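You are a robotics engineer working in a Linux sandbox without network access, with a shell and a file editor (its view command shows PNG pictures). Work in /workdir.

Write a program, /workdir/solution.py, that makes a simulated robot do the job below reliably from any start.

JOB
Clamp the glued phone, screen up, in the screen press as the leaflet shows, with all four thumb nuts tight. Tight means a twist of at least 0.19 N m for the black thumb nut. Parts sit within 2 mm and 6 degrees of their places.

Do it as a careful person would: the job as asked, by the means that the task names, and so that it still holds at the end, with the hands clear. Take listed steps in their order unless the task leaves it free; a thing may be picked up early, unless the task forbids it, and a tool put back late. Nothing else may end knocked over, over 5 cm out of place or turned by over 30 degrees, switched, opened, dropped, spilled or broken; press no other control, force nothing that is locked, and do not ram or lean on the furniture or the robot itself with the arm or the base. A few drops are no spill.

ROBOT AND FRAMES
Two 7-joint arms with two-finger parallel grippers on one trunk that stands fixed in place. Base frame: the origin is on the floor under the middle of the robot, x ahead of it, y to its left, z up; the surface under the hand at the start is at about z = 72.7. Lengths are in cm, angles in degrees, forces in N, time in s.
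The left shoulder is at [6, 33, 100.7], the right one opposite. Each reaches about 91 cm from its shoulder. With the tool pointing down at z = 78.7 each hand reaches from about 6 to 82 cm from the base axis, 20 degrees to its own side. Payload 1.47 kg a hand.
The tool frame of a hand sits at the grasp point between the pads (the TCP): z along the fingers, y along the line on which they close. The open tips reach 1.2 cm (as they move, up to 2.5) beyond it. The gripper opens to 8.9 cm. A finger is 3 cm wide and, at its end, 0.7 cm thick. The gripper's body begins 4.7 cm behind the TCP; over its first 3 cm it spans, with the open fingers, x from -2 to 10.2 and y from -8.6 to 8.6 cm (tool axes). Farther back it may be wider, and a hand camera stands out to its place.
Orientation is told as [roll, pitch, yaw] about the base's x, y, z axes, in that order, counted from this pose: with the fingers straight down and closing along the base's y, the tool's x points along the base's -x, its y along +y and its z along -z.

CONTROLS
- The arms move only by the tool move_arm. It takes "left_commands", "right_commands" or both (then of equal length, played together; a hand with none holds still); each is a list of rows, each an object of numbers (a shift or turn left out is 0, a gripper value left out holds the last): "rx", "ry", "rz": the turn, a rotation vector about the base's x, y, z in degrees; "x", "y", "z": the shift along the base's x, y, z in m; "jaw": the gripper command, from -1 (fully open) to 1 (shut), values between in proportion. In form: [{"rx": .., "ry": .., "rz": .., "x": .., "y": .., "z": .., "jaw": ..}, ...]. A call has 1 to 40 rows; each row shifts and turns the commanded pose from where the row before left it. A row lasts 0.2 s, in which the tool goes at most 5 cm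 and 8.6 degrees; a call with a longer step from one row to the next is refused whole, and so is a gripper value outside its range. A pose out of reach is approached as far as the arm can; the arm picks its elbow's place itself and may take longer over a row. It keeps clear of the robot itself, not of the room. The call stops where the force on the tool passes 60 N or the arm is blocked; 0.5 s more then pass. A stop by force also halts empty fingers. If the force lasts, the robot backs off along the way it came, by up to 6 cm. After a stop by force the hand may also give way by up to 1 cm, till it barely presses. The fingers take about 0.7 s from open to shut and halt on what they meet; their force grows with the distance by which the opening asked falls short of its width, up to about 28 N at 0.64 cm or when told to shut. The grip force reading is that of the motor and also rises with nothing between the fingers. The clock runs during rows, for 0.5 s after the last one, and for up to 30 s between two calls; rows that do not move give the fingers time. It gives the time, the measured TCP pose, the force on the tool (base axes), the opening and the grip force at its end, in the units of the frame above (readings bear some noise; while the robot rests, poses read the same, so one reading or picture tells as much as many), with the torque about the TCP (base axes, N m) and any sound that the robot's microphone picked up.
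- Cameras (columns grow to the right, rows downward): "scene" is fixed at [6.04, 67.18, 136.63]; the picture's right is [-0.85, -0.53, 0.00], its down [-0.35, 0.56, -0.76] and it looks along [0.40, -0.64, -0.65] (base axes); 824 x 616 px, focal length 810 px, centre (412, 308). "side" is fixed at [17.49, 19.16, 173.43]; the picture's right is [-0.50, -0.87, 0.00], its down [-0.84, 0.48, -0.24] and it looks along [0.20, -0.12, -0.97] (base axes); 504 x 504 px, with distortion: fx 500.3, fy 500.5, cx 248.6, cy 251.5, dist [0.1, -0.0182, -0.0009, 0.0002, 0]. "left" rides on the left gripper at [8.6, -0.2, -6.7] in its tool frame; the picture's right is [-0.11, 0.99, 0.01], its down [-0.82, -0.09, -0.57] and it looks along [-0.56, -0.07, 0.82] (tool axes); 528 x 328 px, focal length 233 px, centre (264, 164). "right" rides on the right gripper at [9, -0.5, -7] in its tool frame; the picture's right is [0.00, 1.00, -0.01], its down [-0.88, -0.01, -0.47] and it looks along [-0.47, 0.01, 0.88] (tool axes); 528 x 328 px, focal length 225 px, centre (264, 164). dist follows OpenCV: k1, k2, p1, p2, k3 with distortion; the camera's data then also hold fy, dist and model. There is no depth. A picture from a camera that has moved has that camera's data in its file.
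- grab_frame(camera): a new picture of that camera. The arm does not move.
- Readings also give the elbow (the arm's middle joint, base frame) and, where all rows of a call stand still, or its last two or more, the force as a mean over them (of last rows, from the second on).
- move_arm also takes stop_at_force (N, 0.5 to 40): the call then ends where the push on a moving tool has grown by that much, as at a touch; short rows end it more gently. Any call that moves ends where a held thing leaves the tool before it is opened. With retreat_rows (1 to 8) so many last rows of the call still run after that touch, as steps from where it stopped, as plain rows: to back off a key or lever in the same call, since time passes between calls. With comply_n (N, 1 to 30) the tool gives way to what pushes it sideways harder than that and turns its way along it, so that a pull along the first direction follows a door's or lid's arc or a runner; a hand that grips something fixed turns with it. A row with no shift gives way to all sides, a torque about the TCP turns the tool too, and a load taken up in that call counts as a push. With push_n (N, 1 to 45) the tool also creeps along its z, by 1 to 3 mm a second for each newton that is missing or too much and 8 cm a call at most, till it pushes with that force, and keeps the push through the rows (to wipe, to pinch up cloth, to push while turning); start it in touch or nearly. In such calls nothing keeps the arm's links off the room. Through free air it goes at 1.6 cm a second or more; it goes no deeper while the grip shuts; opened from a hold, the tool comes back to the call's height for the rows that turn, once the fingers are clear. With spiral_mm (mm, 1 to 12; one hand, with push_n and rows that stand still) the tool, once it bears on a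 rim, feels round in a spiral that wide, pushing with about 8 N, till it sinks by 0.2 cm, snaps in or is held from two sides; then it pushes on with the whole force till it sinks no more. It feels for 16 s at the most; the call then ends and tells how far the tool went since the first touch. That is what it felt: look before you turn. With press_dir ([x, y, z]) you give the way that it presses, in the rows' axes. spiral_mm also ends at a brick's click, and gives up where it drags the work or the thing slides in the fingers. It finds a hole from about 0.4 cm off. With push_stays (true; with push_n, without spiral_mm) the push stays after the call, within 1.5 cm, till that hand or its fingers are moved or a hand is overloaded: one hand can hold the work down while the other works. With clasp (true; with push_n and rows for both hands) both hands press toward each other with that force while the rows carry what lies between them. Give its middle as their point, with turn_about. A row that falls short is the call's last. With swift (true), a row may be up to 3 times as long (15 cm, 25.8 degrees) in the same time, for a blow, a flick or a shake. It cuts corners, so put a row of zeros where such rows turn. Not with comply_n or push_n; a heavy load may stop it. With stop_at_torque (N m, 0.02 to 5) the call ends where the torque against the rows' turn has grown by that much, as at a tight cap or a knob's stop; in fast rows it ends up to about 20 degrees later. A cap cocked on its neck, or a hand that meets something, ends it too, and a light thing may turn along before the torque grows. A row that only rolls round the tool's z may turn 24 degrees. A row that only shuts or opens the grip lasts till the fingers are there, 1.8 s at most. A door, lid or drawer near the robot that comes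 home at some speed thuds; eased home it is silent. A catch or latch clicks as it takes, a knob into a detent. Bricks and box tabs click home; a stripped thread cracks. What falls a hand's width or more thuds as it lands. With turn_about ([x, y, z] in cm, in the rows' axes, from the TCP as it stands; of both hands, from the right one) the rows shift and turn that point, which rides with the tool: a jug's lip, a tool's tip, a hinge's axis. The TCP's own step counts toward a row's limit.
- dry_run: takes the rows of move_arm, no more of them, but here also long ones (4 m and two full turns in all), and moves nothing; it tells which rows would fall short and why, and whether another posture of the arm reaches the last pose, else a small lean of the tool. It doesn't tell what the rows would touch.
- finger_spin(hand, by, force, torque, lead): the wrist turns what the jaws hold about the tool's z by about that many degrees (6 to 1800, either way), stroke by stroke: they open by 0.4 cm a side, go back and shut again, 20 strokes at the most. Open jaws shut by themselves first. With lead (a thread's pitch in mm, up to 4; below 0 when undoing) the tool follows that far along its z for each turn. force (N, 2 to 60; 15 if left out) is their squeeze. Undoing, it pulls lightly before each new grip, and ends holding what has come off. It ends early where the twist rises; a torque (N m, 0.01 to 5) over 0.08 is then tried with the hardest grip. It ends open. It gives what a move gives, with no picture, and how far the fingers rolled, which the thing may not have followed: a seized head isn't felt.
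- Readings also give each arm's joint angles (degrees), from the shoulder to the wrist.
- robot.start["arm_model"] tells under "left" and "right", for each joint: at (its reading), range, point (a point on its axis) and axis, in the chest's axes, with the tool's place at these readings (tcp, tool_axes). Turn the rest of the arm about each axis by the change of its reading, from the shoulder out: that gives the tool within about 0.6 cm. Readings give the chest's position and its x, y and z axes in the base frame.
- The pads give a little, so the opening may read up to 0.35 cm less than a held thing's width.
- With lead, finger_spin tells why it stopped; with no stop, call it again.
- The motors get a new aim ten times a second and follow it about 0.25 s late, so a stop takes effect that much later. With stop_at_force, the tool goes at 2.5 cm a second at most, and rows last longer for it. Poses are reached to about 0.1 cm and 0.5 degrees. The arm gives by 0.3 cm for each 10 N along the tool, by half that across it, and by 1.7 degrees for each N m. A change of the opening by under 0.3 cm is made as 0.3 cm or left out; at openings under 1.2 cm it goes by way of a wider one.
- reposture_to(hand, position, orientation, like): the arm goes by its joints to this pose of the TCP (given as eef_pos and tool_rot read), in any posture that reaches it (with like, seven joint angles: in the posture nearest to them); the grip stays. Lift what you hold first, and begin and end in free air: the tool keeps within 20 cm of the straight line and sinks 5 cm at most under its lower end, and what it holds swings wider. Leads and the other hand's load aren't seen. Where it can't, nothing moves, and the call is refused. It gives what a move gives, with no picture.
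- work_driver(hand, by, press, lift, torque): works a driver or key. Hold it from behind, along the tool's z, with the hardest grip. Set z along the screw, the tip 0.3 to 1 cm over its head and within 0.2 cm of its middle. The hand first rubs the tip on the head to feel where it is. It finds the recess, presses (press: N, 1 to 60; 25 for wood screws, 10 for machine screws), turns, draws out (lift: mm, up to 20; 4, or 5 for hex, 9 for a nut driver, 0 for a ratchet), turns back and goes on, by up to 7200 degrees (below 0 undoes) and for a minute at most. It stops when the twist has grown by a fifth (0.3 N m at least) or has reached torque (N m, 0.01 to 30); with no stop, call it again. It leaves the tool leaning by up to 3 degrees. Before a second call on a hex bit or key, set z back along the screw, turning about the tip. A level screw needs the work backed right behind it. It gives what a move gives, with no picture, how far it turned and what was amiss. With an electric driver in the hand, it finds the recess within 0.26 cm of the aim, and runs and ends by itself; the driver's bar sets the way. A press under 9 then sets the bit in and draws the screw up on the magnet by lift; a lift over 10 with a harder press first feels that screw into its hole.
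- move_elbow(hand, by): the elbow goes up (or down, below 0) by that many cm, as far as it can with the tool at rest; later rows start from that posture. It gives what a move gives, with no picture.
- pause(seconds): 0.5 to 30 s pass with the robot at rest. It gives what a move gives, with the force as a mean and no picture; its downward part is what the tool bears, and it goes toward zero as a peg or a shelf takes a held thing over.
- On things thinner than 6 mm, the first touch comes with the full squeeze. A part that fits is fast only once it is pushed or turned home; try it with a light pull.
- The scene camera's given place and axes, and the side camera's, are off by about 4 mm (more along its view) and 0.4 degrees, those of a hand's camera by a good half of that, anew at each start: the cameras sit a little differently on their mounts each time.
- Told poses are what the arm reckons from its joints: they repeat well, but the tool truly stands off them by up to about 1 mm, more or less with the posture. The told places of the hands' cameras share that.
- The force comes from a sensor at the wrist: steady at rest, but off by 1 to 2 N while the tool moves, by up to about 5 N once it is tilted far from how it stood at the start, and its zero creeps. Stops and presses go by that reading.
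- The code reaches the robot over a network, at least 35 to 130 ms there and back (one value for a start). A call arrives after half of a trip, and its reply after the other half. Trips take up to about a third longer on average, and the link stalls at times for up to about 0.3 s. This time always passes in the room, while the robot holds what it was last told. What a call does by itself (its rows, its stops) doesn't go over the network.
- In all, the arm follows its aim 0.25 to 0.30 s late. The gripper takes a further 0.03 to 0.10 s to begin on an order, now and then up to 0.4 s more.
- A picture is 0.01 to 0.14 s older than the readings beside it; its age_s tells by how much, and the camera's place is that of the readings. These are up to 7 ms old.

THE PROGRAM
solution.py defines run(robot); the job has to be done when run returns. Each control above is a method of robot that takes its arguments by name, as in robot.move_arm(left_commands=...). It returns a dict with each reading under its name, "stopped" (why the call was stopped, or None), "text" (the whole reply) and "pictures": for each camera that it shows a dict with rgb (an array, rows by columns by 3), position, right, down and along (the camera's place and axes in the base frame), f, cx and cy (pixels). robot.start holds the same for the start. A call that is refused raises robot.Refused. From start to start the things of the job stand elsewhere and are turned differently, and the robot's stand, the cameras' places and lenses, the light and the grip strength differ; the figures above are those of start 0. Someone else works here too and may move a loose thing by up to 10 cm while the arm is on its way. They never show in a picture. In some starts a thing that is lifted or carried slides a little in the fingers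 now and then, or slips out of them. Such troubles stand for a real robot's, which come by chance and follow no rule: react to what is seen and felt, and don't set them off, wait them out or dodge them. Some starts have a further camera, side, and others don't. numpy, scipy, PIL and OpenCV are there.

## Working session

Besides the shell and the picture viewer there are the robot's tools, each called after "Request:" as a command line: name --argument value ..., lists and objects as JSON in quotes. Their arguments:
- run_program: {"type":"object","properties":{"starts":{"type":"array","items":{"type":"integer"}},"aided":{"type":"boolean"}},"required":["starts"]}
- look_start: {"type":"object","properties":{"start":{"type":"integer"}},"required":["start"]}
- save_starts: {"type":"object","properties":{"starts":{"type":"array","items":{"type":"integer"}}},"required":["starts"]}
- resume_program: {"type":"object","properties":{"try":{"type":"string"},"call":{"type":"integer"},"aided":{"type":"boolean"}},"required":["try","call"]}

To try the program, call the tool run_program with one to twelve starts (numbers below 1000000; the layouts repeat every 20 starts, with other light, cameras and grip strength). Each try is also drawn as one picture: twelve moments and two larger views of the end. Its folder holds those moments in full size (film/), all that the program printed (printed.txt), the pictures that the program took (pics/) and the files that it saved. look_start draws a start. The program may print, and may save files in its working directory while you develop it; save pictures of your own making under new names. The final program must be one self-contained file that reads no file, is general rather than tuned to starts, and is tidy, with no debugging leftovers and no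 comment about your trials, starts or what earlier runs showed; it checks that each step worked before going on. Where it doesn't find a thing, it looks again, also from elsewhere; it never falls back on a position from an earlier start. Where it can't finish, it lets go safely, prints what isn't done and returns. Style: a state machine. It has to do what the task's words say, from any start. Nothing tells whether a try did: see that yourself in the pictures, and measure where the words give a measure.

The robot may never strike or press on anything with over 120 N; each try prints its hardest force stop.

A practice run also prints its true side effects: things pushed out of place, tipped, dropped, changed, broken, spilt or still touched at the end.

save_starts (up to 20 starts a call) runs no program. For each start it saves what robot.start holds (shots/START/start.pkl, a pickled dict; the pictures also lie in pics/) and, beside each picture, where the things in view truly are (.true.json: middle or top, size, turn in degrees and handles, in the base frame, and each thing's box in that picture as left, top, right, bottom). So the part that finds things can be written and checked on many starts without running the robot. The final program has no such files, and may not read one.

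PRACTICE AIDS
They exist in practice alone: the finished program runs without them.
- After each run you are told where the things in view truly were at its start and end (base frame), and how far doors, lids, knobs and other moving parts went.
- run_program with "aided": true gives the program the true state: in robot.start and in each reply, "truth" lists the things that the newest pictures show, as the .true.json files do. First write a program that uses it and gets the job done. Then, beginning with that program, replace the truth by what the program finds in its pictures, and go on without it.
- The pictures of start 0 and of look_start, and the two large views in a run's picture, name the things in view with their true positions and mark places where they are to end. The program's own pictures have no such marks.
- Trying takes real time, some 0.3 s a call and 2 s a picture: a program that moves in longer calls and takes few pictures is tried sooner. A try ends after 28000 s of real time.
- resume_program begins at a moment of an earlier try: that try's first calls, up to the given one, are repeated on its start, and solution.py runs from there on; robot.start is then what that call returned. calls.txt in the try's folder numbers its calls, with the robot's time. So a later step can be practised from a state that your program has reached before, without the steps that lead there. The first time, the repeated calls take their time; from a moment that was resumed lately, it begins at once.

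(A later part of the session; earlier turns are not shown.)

```bash
cd /workdir && cat src/p7_job.py
```

```text
# ---------------------------------------------------------------- the job

MAX_SETBACKS = 8  # in a row
MAX_SETBACKS = 5  #DBG
SEATED, TIGHT, TWIST = 0.14, 0.22, 0.28  # N m: a nut has met its washer; is surely tight; the aim
# The first pictures: how far ahead and aside the hand is, how it leans and how wide it opens.
SURVEY_SHOTS = ((56, 26, 25, FULL_OPEN), (60, 16, 44, 2.5), (58, 8, 30, 1.2), (50, 2, 15, 4.0),
                (46, 16, 10, 6.5))


class State(Enum):
    SURVEY = auto()
    GAUGE = auto()
    CHOOSE = auto()
    SEARCH = auto()
    PICK = auto()
    SET_ASIDE = auto()
    INSERT = auto()
    PRESS_HOME = auto()
    STRAIGHTEN = auto()
    TIGHTEN = auto()
    CHECK = auto()
    RECOVER = auto()
    FINISH = auto()
    END = auto()


class Job:
    """A state machine: each state is the method of its name, which gives the next state."""

    def __init__(self, robot):
        self.robot = robot
        self.state = State.SURVEY
        self.arms = [Arm(robot, "left"), Arm(robot, "right")]
        self.arm = self.arms[0]  # the one at work; the other rests
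        self.bench = self.move = None
        self.held = None  # the pose of the part in the hand, in the tool frame
        self.perched = False  # whether a dowel was felt to stand on its hole's rim
        self.slack = []  # the nuts on the studs that are yet to be proved tight
        self.setbacks = 0  # since the last step that worked
        self.misses = 0  # grips tried since a part last got anywhere

    def run(self):
        while self.state is not State.END:
            name = self.state.name.lower()
            log("STATE", self.state.name, self.arm.readings.get("t"), time.strftime("%H:%M:%S")); checkpoint(self, self.state)  #DBG
            try:
                self.state = getattr(self, name)()
            except (Setback, self.robot.Refused, ValueError, LookupError, cv2.error) as trouble:
                print(f"{name}: {str(trouble)[:100]}")
                log("SETBACK", trouble, "" if isinstance(trouble, Setback) else __import__("traceback").format_exc())  #DBG
                self.setbacks += 1
                if self.state is State.FINISH:
                    self.state = State.END
                else:
                    self.state = State.RECOVER if self.setbacks < MAX_SETBACKS else State.FINISH

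    # ------------------------------------------------------------ means

    @property
    def offset(self):
        """After a setback, the cameras look from so much farther on."""
        return (0, -4, 4)[self.setbacks % 3]

    def aloft(self, pose):
        """The pose, raised till hand and part pass over the studs."""
        height = 15.0 if self.held is not None and self.move.part.kind == "pad" else 10.5
        return shifted(Z * max(0, self.bench.kit[2, 3] + height - pose[2, 3])) @ pose

    def route(self, arm, start, goal):
        """Poses from the start to above the goal, over the kit and clear of the leaflet."""
        for back in (0, 7, 14):
            stops = [start, self.aloft(start), self.aloft(goal)]
            if back:
                stops[2:2] = [shifted(-X * back) @ stop for stop in stops[1:]]
            poses = [pose for a, b in zip(stops, stops[1:]) for pose in arm.between(a, b)]
            gaps = [gap_to(HAND_BOXES, carry(inverse(pose), self.bench.leaflet)) for pose in poses]
            if min(gaps) > min(2.0, gaps[0] - 0.1, gaps[-1] - 0.1):
                break
        return poses

    def travel(self, goal, width=None):
        stopped = self.arm.follow(self.route(self.arm, self.arm.pose, goal), width)
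        self.arrive(self.aloft(goal), stopped)
        self.arm.tuck_elbow()

    def approach(self, goal, width=None):
        """Go straight to a pose among the things, with nothing to be touched on the way."""
        self.arrive(goal, self.arm.go(goal, width, step=0.4, stop_at_force=5))

    def arrive(self, goal, stopped):
        pose = self.arm.pose
        if stopped or distance(pose, goal) > 0.6 or np.linalg.norm(turn_between(pose, goal)) > 3:
            log("short", place_of(pose), place_of(goal), turn_between(pose, goal), self.arm.read("joint angles"))  #DBG
            raise Setback(stopped or "the hand fell short")
        self.arm.tare = float(np.clip(self.arm.read("force")[2], 0, 5))

    def rest(self):
        """Take the hand as near to its resting place as it gets, and unwind the arm from there."""
        stopped = self.arm.follow(self.route(self.arm, self.arm.pose, self.arm.home))
        if self.arm.above(self.bench.kit) < 17:
            raise Setback(stopped or "the hand fell short")
        self.arm.unwind()

    def use(self, arm):
        """Work with this arm. The one at work rests if it's the other, or its wrist is flipped."""
        if arm is not self.arm or arm.read("joint angles")[5] < 0:
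            self.rest()
            self.arm = arm

    def look(self):
        return self.bench.balance(self.arm.look())

    def overview(self, arm):
        """Pictures of this arm's half of the bench, from above."""
        self.use(arm)
        views = []
        for x, y in ((-7, 6), (-7, 28), (8, 26), (8, 4)):
            camera = place_of(self.bench.at(x + self.offset, (y + self.offset) * arm.side, 27))
            camera[1] = arm.side * max(arm.side * camera[1], -12)
            poses = [tool_pose(camera + X * dx, yaw, lean) @ shifted([-9, 0, 7]) for dx in (0, 4, -4, 8, -8)
                     for lean in (22, 12, 32, 0) for yaw in (180, 180 - 35 * arm.side)]
            pose = next((pose for pose in poses if Planner.strain(arm, pose) < 2.0), None)
            if pose is not None:
                self.travel(pose, FULL_OPEN)
                views.append(self.look())
        return views

    def sight_press(self, view, near, part):
        """Find the press anew behind a part, the most exactly about a place; tells if it's seen."""
        bench = self.bench
        others = bench.loose + [other for other in bench.fitted if other.kind not in UPPER]
        view = view.behind(bench.covers(others) + bench.covers([part], 0.15))
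        close, far = (fit(bench.assembly(), bench.base, [view], np.array([0.25, 0.25, 0]) * doubt,
                          (0.15, 0.15, 0.8 * doubt), pivot=place_of(near)) for doubt in (1, 3))
        found = far if far.score > close.score + 0.04 else close
        log("press", carry(found.pose @ inverse(bench.base), place_of(near)) - place_of(near), turn_between(bench.base, found.pose), found.score, round(found.length), "FAR" * (found is far))  #DBG
        if found.length < 60:  # all but hidden: nothing speaks against its known place
            return True
        if found.score > 0.5:
            spot = carry(inverse(bench.base), place_of(near))
            bench.move_press(level(carry(found.pose, spot), yaw_of(found.pose)) @ shifted(-spot))
        return found.score > 0.5

    def sight_held(self, view):
        """Measure how the part sits in the fingers, where it may have slid."""
        tool, kind = self.arm.pose, self.move.part.kind
        shape, guess = self.bench.shapes[kind], tool @ self.held
        if not self.arm.holding:
            raise Setback(f"the {kind} has left the fingers")
        if kind == "pad":
            return self.sight_pad(view)
        if kind == "mould":  # it gives in the grip
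            shape = shape.scaled([1, self.arm.width / (WIDTHS[kind] * self.bench.scale), 1])
        slide = (0.5, 0.04, 0.3), (0.5, 3 if kind in ROUND else 6, 0.7)
        still, slid = (fit(shape, guess, [view], *doubts, kind, 0.005, tool[:3, :3], carry(tool, Z * 2))
                       for doubts in ((0.04, 0.4), slide))
        before, after = (view.project(carry(pose, shape.cloud))[:, 1] for pose in (guess, slid.pose))
        log("held", *[x for f in (still, slid) for x in ((place_of(f.pose) - place_of(guess)) @ tool[:3, :3], turn_between(guess, f.pose) @ tool[:3, :3], f.score)])  #DBG
        if max(still.score, slid.score) < 0.45 and kind not in ROUND:
            raise Setback(f"the {kind} is not seen in the fingers")
        if slid.score > max(still.score + 0.12, 0.6) and np.abs(after - before).mean() > 1.8:
            log("SLID", np.abs(after - before).mean())  #DBG
            self.held = inverse(tool) @ slid.pose
        elif kind not in ROUND and still.score > 0.6:
            self.held = inverse(tool) @ still.pose

    def sight_pad(self, view):
        """The pad bends: only the hole in its short end tells how far it has slid."""
        guess, end = self.arm.pose @ self.held, copy.copy(self.bench.shapes["pad"])
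        hole = np.sign(self.held[0, 0]) * HOLES[0][0] * self.bench.scale * X
        end.edges = end.edges[np.abs(end.edges[:, 0] - hole[0]) < 1.2]
        drooping = guess @ turned(np.cross(Z, unit(hole)) * 11, hole)
        found = max((fit(end, shifted(Z * rise) @ drooping, [view], (0.4, 0.05, 0.3), (0, 5, 0.3), "pad",
                         axes=guess[:3, :3], pivot=carry(guess, hole + Z * rise)) for rise in (0.2, 0.7)),
                    key=lambda found: found.score)
        slid = (carry(inverse(guess) @ found.pose, hole) - hole)[0]
        log("pad end", carry(inverse(guess) @ found.pose, hole) - hole, turn_between(guess, found.pose) @ guess[:3, :3], found.score)  #DBG
        if found.score < 0.6:
            raise Setback("the pad is not seen in the fingers")
        if abs(slid) > 0.3:
            self.held = self.held @ shifted(X * slid)

    def tool_for(self, goal):
        """The tool's pose that brings the held part to a pose."""
        part = self.arm.pose @ self.held
        turn = (swing_between(part[:3, 2], goal[:3, 2]) if self.move.part.kind in ROUND
                else turn_between(part, goal))
        return shifted(place_of(goal) - place_of(part)) @ turned(turn, place_of(part)) @ self.arm.pose

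    def line_up(self, goal, height):
        """Bring the held part so high above its goal; gives the tool's pose for the goal."""
        bench, arm = self.bench, self.arm
        on_press = inverse(bench.base) @ goal
        for _ in range(4):
            view = self.look()
            self.sight_held(view)
            if distance(goal, bench.base) < 10:
                if not self.sight_press(view, goal, Part(self.move.part.kind, arm.pose @ self.held)):
                    raise Setback("the press is not where it was seen")
                goal = bench.base @ on_press
            tool = self.tool_for(goal)
            if np.linalg.norm(turn_between(tool, self.move.place)) > 20:
                raise Setback(f"the {self.move.part.kind} has turned in the fingers")
            above = shifted(Z * height) @ tool
            if distance(above, arm.pose) < 0.4 and np.linalg.norm(turn_between(above, arm.pose)) < 2:
                break
            self.approach(shifted(Z * max(0, arm.above(above) - 1)) @ above)
            self.approach(above)
        return tool

    def hover(self, tool):
        """Each move ends a little off: repeat till the part is exactly over its goal."""
        arm, kind = self.arm, self.move.part.kind
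        leeway = [0.6, 0.6, 5 if kind in ROUND else 0.4 if kind == "pad" else 0.15]
        for _ in range(8):
            if (np.abs(turn_between(arm.pose, tool)) < leeway).all():
                break
            self.approach(shifted(Z * 0.3) @ tool @ turned(Z * 1.5))
            self.approach(tool)
        aim = place_of(tool @ self.held)
        for height in (0, 0.25) * 4:
            self.approach(shifted(aim + Z * height - place_of(arm.pose @ self.held)) @ arm.pose)
            if np.linalg.norm((aim - place_of(arm.pose @ self.held))[:2]) < 0.03:
                break

    def drape(self, tool):
        """Lay the pad's long, hanging end beyond its dowel; draw it on with the short end raised."""
        pad = tool @ self.held
        back = -np.sign(self.held[0, 0]) * pad[:3, 0]
        for out, up, pitch in ((3.2, 5.5, 0), (3.0, 1.4, 0), (2.0, 1.3, 15), (0.3, 1.0, 15), (0.1, 0.6, 0)):
            raised = turned(np.cross(Z, back) * pitch, place_of(pad) - 1.2 * back) @ tool
            self.approach(shifted(back * out + Z * up) @ raised)

    def lower(self, tool, depth):
        """Bring the held part down, from so high over its seat; at a rim, feel for the way in."""
        arm, kind = self.arm, self.move.part.kind
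        def note(n): log(n, place_of(arm.pose @ self.held) - place_of(tool @ self.held), turn_between(tool, arm.pose), "depth", depth, arm.read("force"), arm.readings["t"])  #DBG
        rings = dict(mould=[0.08], plate=[0.08], phone=[0.07, 0.14]).get(kind, [])
        for nudge in np.vstack([0 * X] + [compass(6) * radius for radius in rings]):
            if nudge.any():
                arm.shift(Z * 0.5)
            self.hover(shifted(nudge + Z * (depth + 0.3)) @ tool)
            if arm.sink(shifted(Z * (depth - 0.2)) @ tool, 3):
                note("entry")  #DBG
                break
            note("no entry")  #DBG
            arm.picture()  #DBG
        else:
            arm.bear_down(10, 0.6, spiral_mm=3)
            note("spiral")  #DBG
        enough = dict(pad=0.35, nut=THREAD + 0.3).get(kind, 0.25)
        arm.sink(shifted(Z * (enough - 0.1)) @ tool, 5, comply_n=2)
        note("sunk")  #DBG
        if kind in ("sleeve", "plate", "washer", "nut") and arm.above(tool) > enough - 0.05:
            arm.bear_down(10, 0.6, spiral_mm=2)  # it has caught on a stud
            note("ledge")  #DBG
        if arm.above(tool) > enough:
            arm.picture()  #DBG
            raise Setback(f"the {kind} did not go down")

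    def sound(self, tool, depth):
        """Feel beside the hole how far the dowel sticks out; gives the tool's pose that seats it."""
        arm, goal = self.arm, tool @ self.held
        beside = shifted(1.5 * unit((place_of(self.bench.base) - place_of(goal)) * [1, 1, 0]) + Z * depth) @ tool
        self.approach(shifted(Z * 0.8) @ beside)
        if not arm.feel(shifted(-Z) @ beside, 3, 0.06):
            raise Setback("the dowel met nothing")
        longer = arm.above(beside)
        log("sound", longer, arm.read("force"))  #DBG
        sight = carry(arm.pose, HAND_BOXES[0, :3]) - carry(arm.pose @ self.held, Z)
        way = sight / sight[2] if abs(longer) > 0.12 else Z  # pictures miss only what lies along this
        self.held = inverse(arm.pose) @ shifted(-way * longer) @ arm.pose @ self.held
        arm.shift(Z * 0.4)
        return self.tool_for(goal)

    def work_in(self, tool, depth):
        """Start the dowel in its hole, and bring it as far down as the fingers can."""
        arm, tool = self.arm, self.sound(tool, depth)
        def note(n, *a): log(n, place_of(arm.pose @ self.held) - place_of(tool @ self.held) - Z * depth, turn_between(tool, arm.pose), arm.read("force"), *a)  #DBG
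        self.hover(shifted(Z * (depth + 0.3)) @ tool)
        arm.sink(shifted(Z * (depth - 0.2)) @ tool, 3)
        note("first", depth)  #DBG
        for search in ({}, dict(spiral_mm=6 if self.setbacks else 3)):
< truncated lines 286-404 >
..."pad" else 0.62) and distance(found.pose, seat) < leeway:
                return True
        return False

    # ------------------------------------------------------------ states

    def survey(self):
        """Calibrate the cameras, and find the kit, the leaflet and the table."""
        for arm in self.arms:
            way = place_of(arm.home) - 7 * arm.side * Y - place_of(arm.pose)
            arm.follow([shifted(way * s) @ arm.pose for s in spread(0, 1, 4 / (1 + np.linalg.norm(way)))[1:]])
        for arm in self.arms:
            arm.unwind()
        views = []
        for arm in self.arms:
            shots = []
            for x, y, lean, width in SURVEY_SHOTS:
                arm.go(tool_pose([x + self.offset, y * arm.side, 103], 180, lean), width)
                shots.append((arm.picture(), arm.pose, arm.width))
            arm.go(arm.home)
            arm.unwind()
            arm.calibrate(shots)
            views += [arm.view_of(*shot) for shot in shots]
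        bench = Bench.find(views)
        ahead = views[1::len(SURVEY_SHOTS)] + views[2::len(SURVEY_SHOTS)]
        if bench is None or not bench.find_leaflet(ahead):
            raise Setback("the press or its leaflet is not to be seen")
        log("bench", place_of(bench.kit), yaw_of(bench.kit), bench.scale)  #DBG
        bench.find_table(views)
        self.bench = bench
        return State.GAUGE

    def gauge(self):
        """Each hand feels how high the press is and sees it from close by; then they agree."""
        bench, fits = self.bench, {}
        for arm in self.arms:
            ways = [way for way in self.touches(place_of(bench.at(-2, 3.5 * arm.side, 0)), [arm]) if way[0] < 6]
            if not ways:
                continue
            kit, views = shifted(Z * self.touch(ways, 3)) @ bench.kit, []
            for way in ([0, 0, 7], [-2, 0, 5]):
                self.travel(shifted(way) @ arm.pose)
                arm.set_width(FULL_OPEN)
                views.append(self.look())
            fits[arm] = fit(bench.press, kit, views, (0.3, 0.3, 0), (0.2, 0.2, 0.5), stretch=0.02, pivot=place_of(kit))
            log("gauge", arm.name, place_of(fits[arm].pose), yaw_of(fits[arm].pose), fits[arm].scale, fits[arm].score)  #DBG
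        if min((found.score for found in fits.values()), default=0) < 0.6:
            raise Setback("the press is not where it was seen")
        *place, yaw, scale = np.mean([[*place_of(found.pose), yaw_of(found.pose), found.scale]
                                      for found in fits.values()], axis=0)
        for arm, found in fits.items():
            arm.offset = arm.offset + place - place_of(found.pose)
        bench.kit = bench.base = level(place, yaw)
        bench.set_scale(bench.scale * scale)
        bench.gauged = True
        return State.SEARCH

    def search(self):
        """Look over the whole bench."""
        arms = sorted(self.arms, key=lambda arm: arm is not self.arm)
        views = [view for arm in arms for view in self.overview(arm)]
        self.bench.find_press(views)
        self.bench.take_stock(views)
        return State.CHOOSE

    def choose(self):
        """Decide which part goes next, with which hand and grip."""
        kind = self.bench.due
        if self.slack or kind is None:
            return State.TIGHTEN if self.slack else State.FINISH
        planner = Planner(self.bench, self.arms, kind)
        parts = [part for part in self.bench.loose if part.kind == kind]
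        for part in parts:
            if self.bench.seat_of(part) is not None and not self.perched:
                self.move = Move(part, seat=self.bench.seat_of(part))
                return State.PRESS_HOME if kind == "dowel" else State.CHECK
        chance = np.random.default_rng(self.setbacks)  # after setbacks, other ways get their turn

        def rank(move):
            return move.cost + 0.3 * (move.arm is not self.arm) + chance.uniform(0, 2 * max(self.setbacks - 1, 0))

        for relays in np.roll(range(3), -(self.misses // 3)):  # a grip that keeps failing is left
            moves = [move for part in parts for move in planner.moves(part, relays)]
            for move in sorted(moves, key=rank)[:8]:
                self.use(move.arm)
                poses = (self.route(move.arm, move.arm.pose, move.pick) + [move.pick] * 3
                         + self.route(move.arm, move.pick, move.place) + [move.place])
                if move.arm.can_follow(poses):
                    self.move = move
                    log("MOVE", kind, move.arm.name, move.cost, "relays", relays, self.bench.middle(move.part), "yaw/lean", np.array([tool_yaw(move.pick) % 360, np.degrees(np.arcsin(move.pick[2, 0])), tool_yaw(move.place) % 360, np.degrees(np.arcsin(move.place[2, 0]))]).round(), "seat", move.seat)  #DBG
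                    return State.PICK
        raise Setback(f"no {kind} is within reach" if parts else f"no {kind} is to be seen")

    def pick(self):
        """Measure the part from close by, grip it and lift it."""
        arm, bench, move = self.arm, self.bench, self.move
        part, width = move.part, move.grip.width
        grasp = move.grip.tool
        part.pose = move.pick @ inverse(grasp)  # the one of its like poses that the grip is made for
        self.perched, self.misses = False, self.misses + 1
        bench.doubted.append(part)
        for share in (1, 0.5, 0):  # a hand that is to lean back looks from as upright as it can
            upright = turned(Y * share * max(0, -tool_lean(move.pick)))
            lookout = withdrawn(move.pick, 3) @ upright
            if tool_lean(move.pick) > -3 or arm.can_follow(self.route(arm, arm.pose, lookout) + [lookout]):
                break
        self.travel(lookout, min(width + 3, FULL_OPEN))
        views = []
        for doubt, height in ((2.0, 3.0), (0.7, None)):
            views.append(self.look())
            seen = bench.measure(part, bench.blind(part.kind, views), doubt)
            latest = bench.measure(seen, bench.blind(part.kind, views[-1:]), 0.3)
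            log("seen", bench.middle(seen) - bench.middle(part), tilt_of(seen.pose), np.array(seen.detail), bench.middle(latest) - bench.middle(seen), latest.quality)  #DBG
            if latest.quality < dict(phone=0.65, pad=0.5, washer=0.3).get(part.kind, 0.4):
                raise Setback(f"the {part.kind} is not where it was seen")
            part.pose = seen.pose
            if height:
                self.approach(withdrawn(part.pose @ grasp, height) @ upright)
        tool = self.reach_down(part.pose @ grasp, part.kind)
        if not arm.grip(width, part.kind in SOFT):
            raise Setback(f"the fingers did not get the {part.kind}")
        log("grip", arm.width - width, arm.read("grip_force"), arm.read("force"))  #DBG
        move.pick = arm.pose
        miss = inverse(arm.pose) @ tool  # across the pads, the grip has made up for it
        self.held = (shifted(place_of(miss) * [1, 0, 1]) @ turned(Y * turn_between(np.eye(4), miss))
                     @ inverse(grasp))
        bench.loose.remove(part)
        bench.doubted.remove(part)
        if arm.shift(Z * 1.5, 0.4) or not arm.holding:
            raise Setback(f"the {part.kind} did not come up")
        return State.SET_ASIDE if move.seat is None else State.INSERT

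    def set_aside(self):
        """Put the part down where it can be taken with another grip or hand."""
        move, kind = self.move, self.move.part.kind
        self.travel(move.place)
        self.put_down(self.line_up(move.goal, 1.2))
        self.bench.loose.append(Part(kind, self.bench.settled(kind, move.goal)[0]))
        self.arm.shift(Z * 3)
        self.misses = 0
        return State.CHOOSE

    def insert(self):
        """Carry the part to its seat, lower it there and let go."""
        move, kind = self.move, self.move.part.kind
        self.travel(move.place)
        depth = self.bench.entry(kind) - move.goal[2, 3]
        tool = self.line_up(move.goal, depth + (5.5 if kind == "pad" else 0.8))
        if kind == "pad":
            self.drape(shifted(Z * depth) @ tool)
        (self.work_in if kind == "dowel" else self.lower)(tool, depth)
        self.release()
        self.arm.shift(Z * 3, 1.0)
        return State.PRESS_HOME if kind in ("dowel", "pad") else State.CHECK

    def press_home(self):
        """Feel that a dowel is down, or that both come through the pad; else press till it's so."""
        bench, kind = self.bench, self.move.part.kind
        pressed = False
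        if kind == "dowel" and distance(self.arm.pose, seat := bench.seat(kind, self.move.seat)) < 10:
            self.sight_press(self.look(), seat, Part(kind, seat))  # it may have been dragged
        for number in [self.move.seat] if kind == "dowel" else range(len(HOLES)):
            ways = self.touches(carry(bench.seat("dowel", number), Z * HEIGHTS["dowel"] * bench.scale))
            height = self.touch(ways, 4)
            self.perched = kind == "dowel" and height > HOLE_DEPTH - 0.2
            for enough, force in ((0.1, 25), (0.12, 45), (0.2, 45)) if kind == "dowel" else ((0.35, 8),):
                if height < enough or self.perched:
                    break
                self.arm.bear_down(force, 5, **dict(comply_n=1) if kind == "dowel" else dict(spiral_mm=4))
                self.arm.bear_down(1, 2.5, comply_n=1)
                self.arm.shift(Z * 1.2)
                height, pressed = self.touch(ways, 4), True
            if not -0.22 < height < (0.22 if kind == "dowel" else 0.35):
                raise Setback(f"the {kind} is not home")
        return State.STRAIGHTEN if pressed and kind == "dowel" else State.CHECK

    def straighten(self):
        """A tight dowel keeps any lean that it got: pinch it upright from two directions."""
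        bench, seat = self.bench, self.move.seat
        dowel = Part("dowel", bench.seat("dowel", seat))
        arm, *tools = Planner(bench, self.arms, "dowel").pinches(dowel, self.arm)
        self.use(arm)
        for grasp in inverse(dowel.pose) @ tools:
            self.travel(dowel.pose @ grasp, WIDTHS["dowel"] + PLAY)
            self.approach(shifted(Z * 3) @ dowel.pose @ grasp)
            self.sight_press(self.look(), dowel.pose, dowel)
            self.approach(bench.seat("dowel", seat) @ grasp)
            if not arm.grip(WIDTHS["dowel"] * bench.scale):
                raise Setback("the dowel is not in its hole")
            log("pinch", round(tool_yaw(arm.pose)), arm.width, arm.read("force"))  #DBG
            self.release()
            arm.shift(Z * 3, 1.0)
        arm.picture()  #DBG
        return State.CHECK

    def check(self):
        """Count the part as fitted if it is seen in its place; a dowel has been felt there."""
        bench, move = self.bench, self.move
        kind = move.part.kind
        part = Part(kind, bench.seat(kind, move.seat), seat=move.seat)
        if not (kind == "dowel" or (self.shows(part, THREAD, 0.5) if kind == "nut" else self.shows(part))):
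            raise Setback(f"the {kind} is not seen in its place")
        bench.fitted.append(part)
        bench.move_press(bench.base)
        if kind == "nut":  # after the last one, the others are tried once more
            nuts = [other for other in bench.fitted if other.kind == kind]
            self.slack = [part] if bench.due else nuts[::-1]
        self.setbacks = self.misses = 0
        return State.CHOOSE

    def tighten(self):
        """Run a nut down stroke by stroke, till it stands against the full twist."""
        nut, width = self.slack[0], WIDTHS["nut"] * self.bench.scale
        for arm, stroke in Planner(self.bench, self.arms, "nut").strokes(nut, self.arm):
            self.use(arm)
            if arm.can_follow(self.route(arm, arm.pose, stroke[0]) + stroke):
                break
        else:
            raise Setback("a nut is out of reach")
        self.travel(stroke[0], width + PLAY)
        self.approach(stroke[0])
        angle, seated, passes = NOTCH * (len(stroke) - 1), nut.snug, 0
        drift = np.zeros(3)  # where the stud is felt to be, from where it was seen
        for _ in range(6 + int(1.6 * 360 * THREAD / PITCH / angle)):
            axis = place_of(nut.pose) + drift
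            zero, push = arm.twist_about(axis), -arm.read("force")
            if not arm.grip(width):
                self.slack.remove(nut)
                self.bench.fitted.remove(nut)
                raise Setback("the nut is not on its stud")
            push += arm.read("force")
            if seated:
                twist = self.wring(axis, zero)
                seated, passes = twist > SEATED, passes + (twist >= TIGHT)
                if twist >= TWIST or passes == 2:  # else the pads slip before that
                    break
            else:
                nut.run += PITCH * angle / 360
                seated = bool(self.sweep(angle, axis, nut.run < 0.96 * THREAD, stop_at_torque=SEATED))
                log("stroke", place_of(arm.pose) - place_of(stroke[-1]), round(tool_yaw(arm.pose) % 360), push, arm.read("force"), drift[:2], arm.readings["t"])  #DBG
            push += arm.read("force")
            self.release()
            drift = np.clip(drift + GIVE * (push - arm.read("force")) / 2 * [1, 1, 0], -0.2, 0.2)
            back = NOTCH * np.argmin([np.linalg.norm(turn_between(arm.pose, tool)) for tool in stroke])
            start = shifted(drift) @ stroke[0]
            self.arrive(start, self.sweep(-back, axis, True, [start]))
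        else:
            raise Setback("the nut does not get tight")
        self.release()
        arm.shift(Z * 2, 1.0)
        if not (nut.snug or self.shows(nut)):
            raise Setback("the nut is not down on its washer")
        nut.snug = True
        self.slack.remove(nut)
        self.setbacks = 0
        return State.CHOOSE

    def recover(self):
        """Try once more with a part that is still held; else empty the hand and look again."""
        if self.bench is None:
            return State.SURVEY
        if (self.held is not None and self.move.seat is not None and self.setbacks % 2
                and self.arm.holding and self.rise()):
            return State.INSERT
        self.empty_hand()
        self.rest()
        return State.SEARCH if self.bench.gauged else State.SURVEY

    def finish(self):
        """Tell what is left undone, and take the hands away."""
        if self.bench is None:
            print("Not done: the press was not found, so nothing is fitted.")
            return State.END
        undone = [f"{len(seats)} x {kind} to fit" for kind in ORDER if (seats := self.bench.free_seats(kind))]
        undone += [f"{len(self.slack)} x nut to prove tight"] * bool(self.slack)
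        print(f"Not done: {', '.join(undone)}." if undone else "The phone is clamped.")
        self.empty_hand()
        self.rest()
        return State.END


def run(robot):
    robot = Counted(robot)  #DBG
    if RESUME: return resume(robot)  #DBG
    Job(robot).run()
```

```bash
cd /workdir && cat src/p4_bench.py
```

```text
# ---------------------------------------------------------------- the bench

ORDER = dict(dowel=2, mould=1, phone=1, pad=1, sleeve=4, plate=1, washer=4, nut=4)
ROUND = ("dowel", "sleeve", "washer", "nut")
REVERSIBLE = ("dowel", "sleeve", "washer")  # both ends are alike
SOFT = ("mould", "pad")
UPPER = ("plate", "washer", "nut")  # once fitted, they show better than the press under them
SURE, CERTAIN = 0.5, 0.7  # qualities of a match from which on a part, or one askew, counts as seen
CELL = 0.2  # of the charts in which parts are sought
# The patch of colour by which a part is noticed: half sizes (or radius, 0), and its heights.
PATCHES = dict(mould=(7.9, 2.8, [0.4]), phone=(4.83, 2.5, [0.76]), pad=(7.9, 2.7, [0.5]),
               nut=(1.4, 0, [0.9, 1.5]), plate=(2.86, 0.71, [1.9, 2.6]),
               sleeve=(0.85, 0, [0.9]), washer=(1.05, 0, [0.3, 1.0]), dowel=(0.45, 0, [0.4, 1.8]))
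LOOKALIKES = dict(pad=["phone"], plate=["phone", "pad", "nut"], nut=["phone", "pad"],
                  washer=["phone"], dowel=["nut", "sleeve"])


@dataclass(eq=False)
class Part:
    kind: str
    pose: np.ndarray
    quality: float = 1.0
    seat: int = None  # which of its kind's seats it has
    run: float = 0.0  # of a nut: how far it has been turned down its thread
    snug: bool = False  # and whether it has been tightened

    @property
    def colour(self):
        """What it looks like; of a washer on edge, only the top of the rim is lit."""
        return "rim" if self.kind == "washer" and 50 < tilt_of(self.pose) < 130 else self.kind


class Bench:
    """What is known of the kit, the leaflet and the parts."""

    def __init__(self, kit, scale):
        self.leaflet = self.table = None
        self.gauged = False  # whether its height has been felt
        self.loose, self.fitted = [], []
        self.doubted = []  # parts that the hand went for and did not get
        self.kit = self.base = kit  # the poses of the tray and of the press that stands on it
        self.set_scale(scale)

    def set_scale(self, scale):
        self.scale = scale
        self.press = press_shape().scaled(scale)
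        self.tray = tray_shape().add(holders_shape()).scaled(scale)
        self.shapes = {kind: part_shape(kind).scaled(scale) for kind in ORDER}

    def move_press(self, pose):
        self.base = level([*pose[:2, 3], self.base[2, 3]], yaw_of(pose))
        for part in self.fitted:
            part.pose = self.seat(part.kind, part.seat)

    @classmethod
    def find(cls, views):
        """The bench, if the pictures show the tray with the press on it."""
        cell = 0.5
        xs, ys = np.arange(10, 100, cell), np.arange(-80, 70, cell)
        grid = lattice(xs, ys, [TABLE_GUESS + 0.8]).reshape(len(xs), len(ys), 3)
        green, yellow = chart_of(views, "table", grid), chart_of(views, "dowel", grid)
        layers = list(itertools.product(range(-30, 31, 2), (0.97, 1.0, 1.03)))
        scores = np.array([0.5 * stands_out(yellow, LABEL, yaw, 1.5, cell / size)
                           - stands_out(green, TRAY, yaw, 2.0, cell / size)
                           for yaw, size in layers])
        for layer, row, column in peaks(scores, 0.1, 5, 6):
            yaw, size = layers[layer]
            guess = level(grid[row, column] - Z * TRAY_TOP, yaw)
            both = tray_shape().add(press_shape())
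            kit = fit(both.scaled(size), guess, views, (0.7, 0.9, 0.7), (0, 0, 1.2),
                      stretch=0.015, slack=0.7)
            size *= kit.scale
            kit = fit(both.scaled(size), kit.pose, views, 0.3, (0, 0, 0.4), stretch=0.01, slack=0.7)
            size *= kit.scale
            if fit(press_shape().scaled(size), kit.pose, views, 0.1, 0.1, slack=0.7).score > 0.5:
                return cls(kit.pose, size)
        return None

    def assembly(self):
        """The shape of the press with the upper parts that are fitted."""
        shape = Shape().add(self.press)
        for part in self.fitted:
            if part.kind in UPPER:
                shape.add(self.shapes[part.kind], place_of(inverse(self.base) @ part.pose))
        return shape

    def find_press(self, views):
        """Follow the press, should it have been pushed on its tray."""
        press = self.assembly()
        for reach in (0, 10):
            ways = lattice(spread(-reach, reach, 2.5), spread(-reach, reach, 2.5), [0])
            best = max((fit(press, shifted(way) @ self.base, views, (0.7, 0.7, 0),
                            (0, 0, 2 + reach / 2), slack=0.7) for way in ways), key=lambda f: f.score)
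            log("again", place_of(best.pose) - place_of(self.base), turn_between(self.base, best.pose)[2], best.score, reach)  #DBG
            if best.score > 0.55:
                if distance(best.pose, self.base) + abs(turn_between(self.base, best.pose)[2]) / 4 > 0.5:
                    self.move_press(best.pose)
                return

    def at(self, x, y, z):
        """The pose of a place on the tray, given at scale 1."""
        return self.kit @ shifted(self.scale * np.array([x, y, z]))

    def on_press(self, x, y, z):
        return self.base @ shifted(self.scale * np.array([x, y, z]))

    def seat(self, kind, number):
        """The pose in which a part is to end."""
        below = dict(phone=["mould"], pad=["mould", "phone"], plate=["sleeve"],
                     washer=["sleeve", "plate"], nut=["sleeve", "plate", "washer"])
        height = sum(HEIGHTS[other] for other in below.get(kind, ()))
        if kind == "dowel":
            return self.on_press(*HOLES[number], -HOLE_DEPTH)
        return self.on_press(*(STUDS[number] if kind in ROUND else (0, 0)), height)

    def entry(self, kind):
        """The height of a part's underside where it first meets what guides it to its seat."""
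        dowels = HEIGHTS["dowel"] - HOLE_DEPTH
        return self.at(0, 0, dict(dowel=0, mould=dowels, phone=0.76, pad=dowels).get(kind, STUD_TOP))[2, 3]

    def free_seats(self, kind):
        taken = [part.seat for part in self.fitted if part.kind == kind]
        return [number for number in range(ORDER[kind]) if number not in taken]

    @property
    def due(self):
        """The kind of part that the leaflet calls for next."""
        return next((kind for kind in ORDER if self.free_seats(kind)), None)

    def seat_of(self, part):
        """The number of the free seat in or on which a round part stands, else None."""
        for number in self.free_seats(part.kind) if part.kind in ROUND and tilt_of(part.pose) < 10 else ():
            way = place_of(part.pose) - place_of(self.seat(part.kind, number))
            if np.linalg.norm(way[:2]) < 0.4 and way[2] < dict(dowel=1.0, nut=1.2).get(part.kind, 0.3):
                return number
        return None

    def obstacles(self, but=None):
        clouds = [self.cloud(part) for part in self.fitted + self.loose if part is not but]
        return np.vstack([carry(self.kit, self.tray.cloud), carry(self.base, self.press.cloud),
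                          self.leaflet] + clouds)

    def middle(self, part):
        return carry(part.pose, Z * HEIGHTS[part.kind] * self.scale / 2)

    def cloud(self, part):
        return carry(part.pose, self.shapes[part.kind].cloud)

    def covers(self, parts, margin=0.05):
        return [(self.shapes[part.kind], part.pose, margin) for part in parts]

    def balance(self, view):
        """Tell a picture the colour that the bare tray has in it."""
        x, y, hx, hy = TRAY
        spots = lattice(spread(x - hx + 1, x + hx - 1, 1), spread(y - hy + 1, y + hy - 1, 1),
                        [TRAY_TOP])
        spots = spots[(spots[:, 0] < -10) | (np.abs(spots[:, 1] + 8) < 1) | (spots[:, 1] < -26)
                      | (np.abs(spots[:, 1] - 8) < 1) | (spots[:, 0] > 10)]
        colours = view.colours(carry(self.kit, spots * self.scale))
        colours = colours[colours.max(1) < 1.7 * colours.min(1)]  # a coloured part may be in the way
        if len(colours) > 30:
            view.grey = np.median(colours, axis=0)
        return view

    def ground(self, points, parts=(), least=1.5):
        """The height at these points of the faces that are at least twice so wide."""
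        height = np.full(len(points), self.at(0, 0, TABLE_TOP)[2, 3])
        things = [(self.tray, self.kit), (self.press, self.base)]
        for shape, pose in things + [(self.shapes[p.kind], p.pose) for p in parts]:
            local = carry(inverse(pose), points)[:, :2]
            for solid in shape.solids[shape.solids[:, 3:5].min(1) > least]:
                over = (np.abs(local - solid[:2]) < solid[3:5]).all(1)
                height[over] = np.maximum(height[over], pose[2, 3] + solid[2] + solid[5])
        return height

    def find_leaflet(self, views):
        guesses = [self.at(x, y, TABLE_TOP + 0.4) @ turned(Z * yaw)
                   for x in (16, 20) for y in spread(-15, 15, 6) for yaw in spread(-21, 21, 7)]
        card, views = leaflet_shape(), [view.behind([(self.tray, self.kit, 0.7)]) for view in views]
        fits = [fit(card, guess, views, (1.2, 1.8, 0), (0, 0, 2.2), "table", stretch=0.03,
                    pivot=place_of(guess), slack=0.7) for guess in guesses]
        best = max(fits, key=lambda f: f.score * np.sqrt(f.length))
        self.leaflet = carry(best.pose, card.cloud * best.scale)
        log('leaflet', place_of(inverse(self.kit) @ best.pose), yaw_of(best.pose) - yaw_of(self.kit), best.score)  #DBG
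        return best.score > 0.6

    def match(self, part, views):
        """How well the part's outline agrees with a patch of its colour."""
        hx, hy, _ = PATCHES[part.kind]
        cloud = self.shapes[part.kind].cloud
        if part.kind in ("phone", "plate"):
            heights = [HEIGHTS[part.kind], cloud[:, 2].max() / self.scale]
            cloud = lattice([-hx, hx], [-hy, hy], heights) * self.scale
        cloud = carry(part.pose, cloud)
        if part.colour == "rim":
            cloud = cloud[cloud[:, 2] > cloud[:, 2].max() - 0.6]
        return overlap(views, part.colour, cloud)

    def settled(self, kind, pose):
        """The pose put exactly on what is under it, and how far above that it was."""
        shape = self.shapes[kind]
        if kind in REVERSIBLE and tilt_of(pose) > 135:
            pose = pose @ overturned(kind, self.scale)
        if tilt_of(pose) < (4.0 if kind in ROUND else 1.5):
            pose = level(place_of(pose), yaw_of(pose))
        elif tilt_of(pose) > 175:
            pose = level(place_of(pose)) @ turned(X * 180)
        elif abs(tilt_of(pose) - 90) < 5:
            pose = turned(swing_between(pose[:3, 2], pose[:3, 2] * [1, 1, 0]), carry(pose, shape.middle)) @ pose
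        points = carry(pose, np.vstack([shape.cloud, [0, 0, 0]]))
        pegs = kind == "washer" and tilt_of(pose) < 1
        gap = (points[:, 2] - self.ground(points, self.fitted, 0.6 if pegs else 1.5)).min()
        return shifted(-Z * gap) @ pose, gap

    def measure(self, part, views, doubt=1.0):
        """The part as it lies in the pictures, from a guess that is about right."""
        kind, shape, slant = part.kind, self.shapes[part.kind], tilt_of(part.pose)
        askew = abs(slant - 90 * round(slant / 90)) > 3
        tilt = 4.0 if askew else dict(nut=4.0, plate=2.0, dowel=0.0, sleeve=0.0).get(kind, 1.0)
        yaw = 4.0 if kind not in ROUND else 10.0 if slant > 20 else 0.0
        found = fit(shape, part.pose, views, (0.2 * doubt, 0.2 * doubt, 0.3 if tilt else 0.08),
                    (tilt, tilt, yaw * doubt), kind, slack=0.5)
        rest, gap = self.settled(kind, found.pose)
        leeway = 0.55 if kind == "washer" and tilt_of(rest) < 1 else 0.35
        if abs(gap) < leeway:  # else it rests on something unknown
            found = fit(shape, rest, views, (0.12, 0.12, 0), (0, 0, yaw / 8), kind, stretch=0.01, slack=0.5)
        part = Part(kind, found.pose)
        colour = self.match(part, views)
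        if kind == "pad":  # it may be bent
            part.quality = ((found.score + colour) / 2) ** 2 * min(colour / 0.85, 1) * (gap > -leeway)
        elif part.colour == "rim":
            part.quality = 0.8 * found.score ** 2 * min(colour / 0.42, 1)
        else:
            outline = max(found.score, colour) if kind in ("dowel", "sleeve") else found.score  # they gleam
            part.quality = outline ** 2 * min(colour / 0.7, 1)
        if max(gap, part.pose[2, 3] - self.ground(self.middle(part)[None])[0]) < -leeway:
            part.quality *= 0.6  # it would be sunk in the tray
        part.detail = (found.score, colour)  #DBG
        return part

    def blind(self, kind, views):
        """The views without the known things that look like this kind."""
        x, y, hx, hy = LABEL
        outlines = [self.leaflet] + [self.cloud(p) for p in self.loose
                                     if p.kind in LOOKALIKES.get(kind, ())]
        if kind in ("dowel", "washer"):
            corners = lattice([x - hx, x + hx], [y - hy, y + hy], [TRAY_TOP])
            outlines.append(carry(self.kit, corners * self.scale))
        return [view.without(outlines) for view in views]

    def area(self):
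        """A grid of points on the table all round the kit."""
        xs, ys = np.arange(-36, 28, CELL), np.arange(-56, 56, CELL)
        return carry(self.at(0, 0, TABLE_TOP), lattice(xs, ys, [0])).reshape(len(xs), len(ys), 3)

    def find_table(self, views):
        """Note over which points of the area the table lies."""
        grid, (x, y, hx, hy) = self.area(), self.scale * np.array(TRAY)
        beyond = (np.abs(carry(inverse(self.kit), grid)[..., :2] - [x, y]) - [hx, hy]).max(2)
        green = chart_of(views, "table", grid)
        green = (green > 0.5 * np.median(green[np.abs(beyond - 1.5) < 0.7])).astype(np.uint8)
        green = cv2.morphologyEx(green, cv2.MORPH_OPEN, np.ones((9, 9))) | (beyond < 2)
        hull = cv2.convexHull(cv2.findNonZero(green))
        self.table = cv2.fillConvexPoly(green, hull, 1)

    def candidates(self, kind, views, thorough=False):
        """For each patch of the kind's colour, the poses in which a part may rest there."""
        hx, hy, heights = PATCHES[kind]
        grid, small = self.area(), kind in ROUND
        ground = self.ground(grid.reshape(-1, 3), self.fitted + self.loose * small).reshape(grid.shape[:2])
        near = np.ones((11, 11) if small else (21, 21))
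        floors = [np.dstack([grid[..., :2], spill(ground, near)]) for spill in (cv2.dilate, cv2.erode)]
        charts = [chart_of(views, kind, floor + Z * height).clip(-0.2) for floor in floors for height in heights]
        stacks = [list(itertools.product(charts, [0] if small else range(0, 180, 10), [hx]))]
        if kind == "nut":  # on a dark ground it is noticed by its bright middle
            stacks[0] += [(-chart, 0, 0.6) for chart in charts]
        if small and thorough:  # on its side it makes a narrower, higher patch
            colour, half = ("rim", 0.45) if kind == "washer" else (kind, 0.6 * hx)
            stacks.append([(chart_of(views, colour, floor + Z * 1.7 * hx), 0, half) for floor in floors])
        for layers in stacks:
            scores = np.array([stands_out(chart, (0, 0, half, hy), yaw, 0.7, CELL / self.scale)
                               for chart, yaw, half in layers])
            scores *= (cv2.dilate if small else cv2.erode)(self.table, near)
            for layer, row, column in peaks(scores, 0.15, 11, ORDER[kind] + (20 if thorough else 10)):
                places = np.unique([floor[row, column] for floor in floors], axis=0)
                yield [level(place, yaw_of(self.kit) + layers[layer][1]) for place in places]
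        for x, y in WASHER_PEGS if kind == "washer" else ():
            yield [self.at(x, y, RISER_TOP)]
        for number in self.free_seats(kind) if kind == self.due and small else ():
            seat = shifted(Z * THREAD * (kind == "nut")) @ self.seat(kind, number)
            yield [seat, shifted(Z * 0.4) @ seat]

    def tumbled(self, kind, views, rest):
        """The part, lying any way near a resting pose, that best covers a patch of its colour."""
        chance, middle, small = np.random.default_rng(0), self.shapes[kind].middle, kind in ROUND
        ways, turns = ((0.4, 0.4, 0.4), (60, 60, 60)) if small else ((0.4, 0.8, 1.3), (30, 10, 6))
        parts = [Part(kind, rest)] + [Part(kind, shifted(Z * 3) @ rest)] * (not small)
        for share in (1, 0.6, 0.3, 0.15):
            parts += [Part(kind, part.pose @ shifted(share * chance.normal(0, ways))
                           @ turned(share * chance.normal(0, turns), middle))
                      for part in parts * (240 // len(parts))]
            parts = sorted(parts, key=lambda part: -self.match(part, views))[:6]
        return parts

    def best_of(self, guesses, views):
        if guesses[0].kind == "phone":  # its patch of colour doesn't tell which way round it lies
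            guesses = [replace(guess, pose=guess.pose @ turned(Z * a) @ shifted(X * 0.2))
                       for guess in guesses for a in (0, 180)]
        return max((self.measure(guess, views) for guess in guesses), key=lambda part: part.quality)

    def guesses(self, kind, views, rest, thorough):
        """A part in each of the ways in which it is likely to rest at a place."""
        upright = [Part(kind, rest)] + [Part(kind, rest @ overturned(kind, self.scale))] * (kind == "nut")
        if kind not in ROUND or (kind == "washer" and not thorough):
            return upright
        play = 0.27 * max(HEIGHTS[kind], 1.3)
        fallen = [Part(kind, rest @ turned(Z * a) @ shifted(X * b) @ lying(kind, self.scale))
                  for a in range(0, 180 if kind in REVERSIBLE else 360, 20) for b in (-play, 0, play)]
        fallen.sort(key=lambda part: -self.match(part, views))
        return upright + fallen[:9 if thorough else 1:3]

    def among(self, part, others, reach=1.2):
        """Whether one of the others is at the part's place, seen from above."""
        return any(np.linalg.norm((self.middle(part) - self.middle(other))[:2]) < reach for other in others)

    def search(self, kind, views, thorough=False):
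        """The parts of a kind that the pictures show, the surest first."""
        views, parts, places = self.blind(kind, views), [], []
        for rests in self.candidates(kind, views, thorough):
            spot = place_of(rests[0]) + Z
            close = sorted(views, key=lambda view: (not view.sees(spot[None], 12)[0],
                                                    np.linalg.norm(place_of(view.pose) - spot)))[:3]
            guesses = [guess for rest in rests for guess in self.guesses(kind, close, rest, thorough)]
            parts.append(self.best_of(guesses, close))
            places.append((rests[-1], close))
        certain = [part for part in parts if part.quality > CERTAIN]
        for rest, close in places * thorough:
            if not self.among(Part(kind, rest), certain):
                askew = self.best_of(self.tumbled(kind, close, rest), close)
                parts += [askew] * bool(askew.quality > CERTAIN)
        found = []
        for part in sorted(parts, key=lambda part: -part.quality):
            if part.quality > SURE and not self.among(part, found, 1.4):
                found.append(part)
        return found

    def take_stock(self, views):
        """Find all the parts that are still loose; one that is due may lie any way."""
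        self.loose = []
        for kind in filter(self.free_seats, PATCHES):
            alike = (kind, "dowel") if kind == self.due else ROUND
            fitted = [part for part in self.fitted if part.kind in alike]
            wanted = len(self.free_seats(kind))
            for thorough in (False, True):
                found = [part for part in self.search(kind, views, thorough) if not self.among(part, fitted)]
                trusted = [part for part in found if not self.among(part, self.doubted)]
                log("stock", kind, *[f"{self.middle(p)} t{tilt_of(p.pose):.0f} q{p.quality:.2f}" for p in found])  #DBG
                if kind != self.due or len(trusted) >= wanted:
                    break
            self.loose += sorted(found, key=lambda part: part not in trusted)[:wanted]
```

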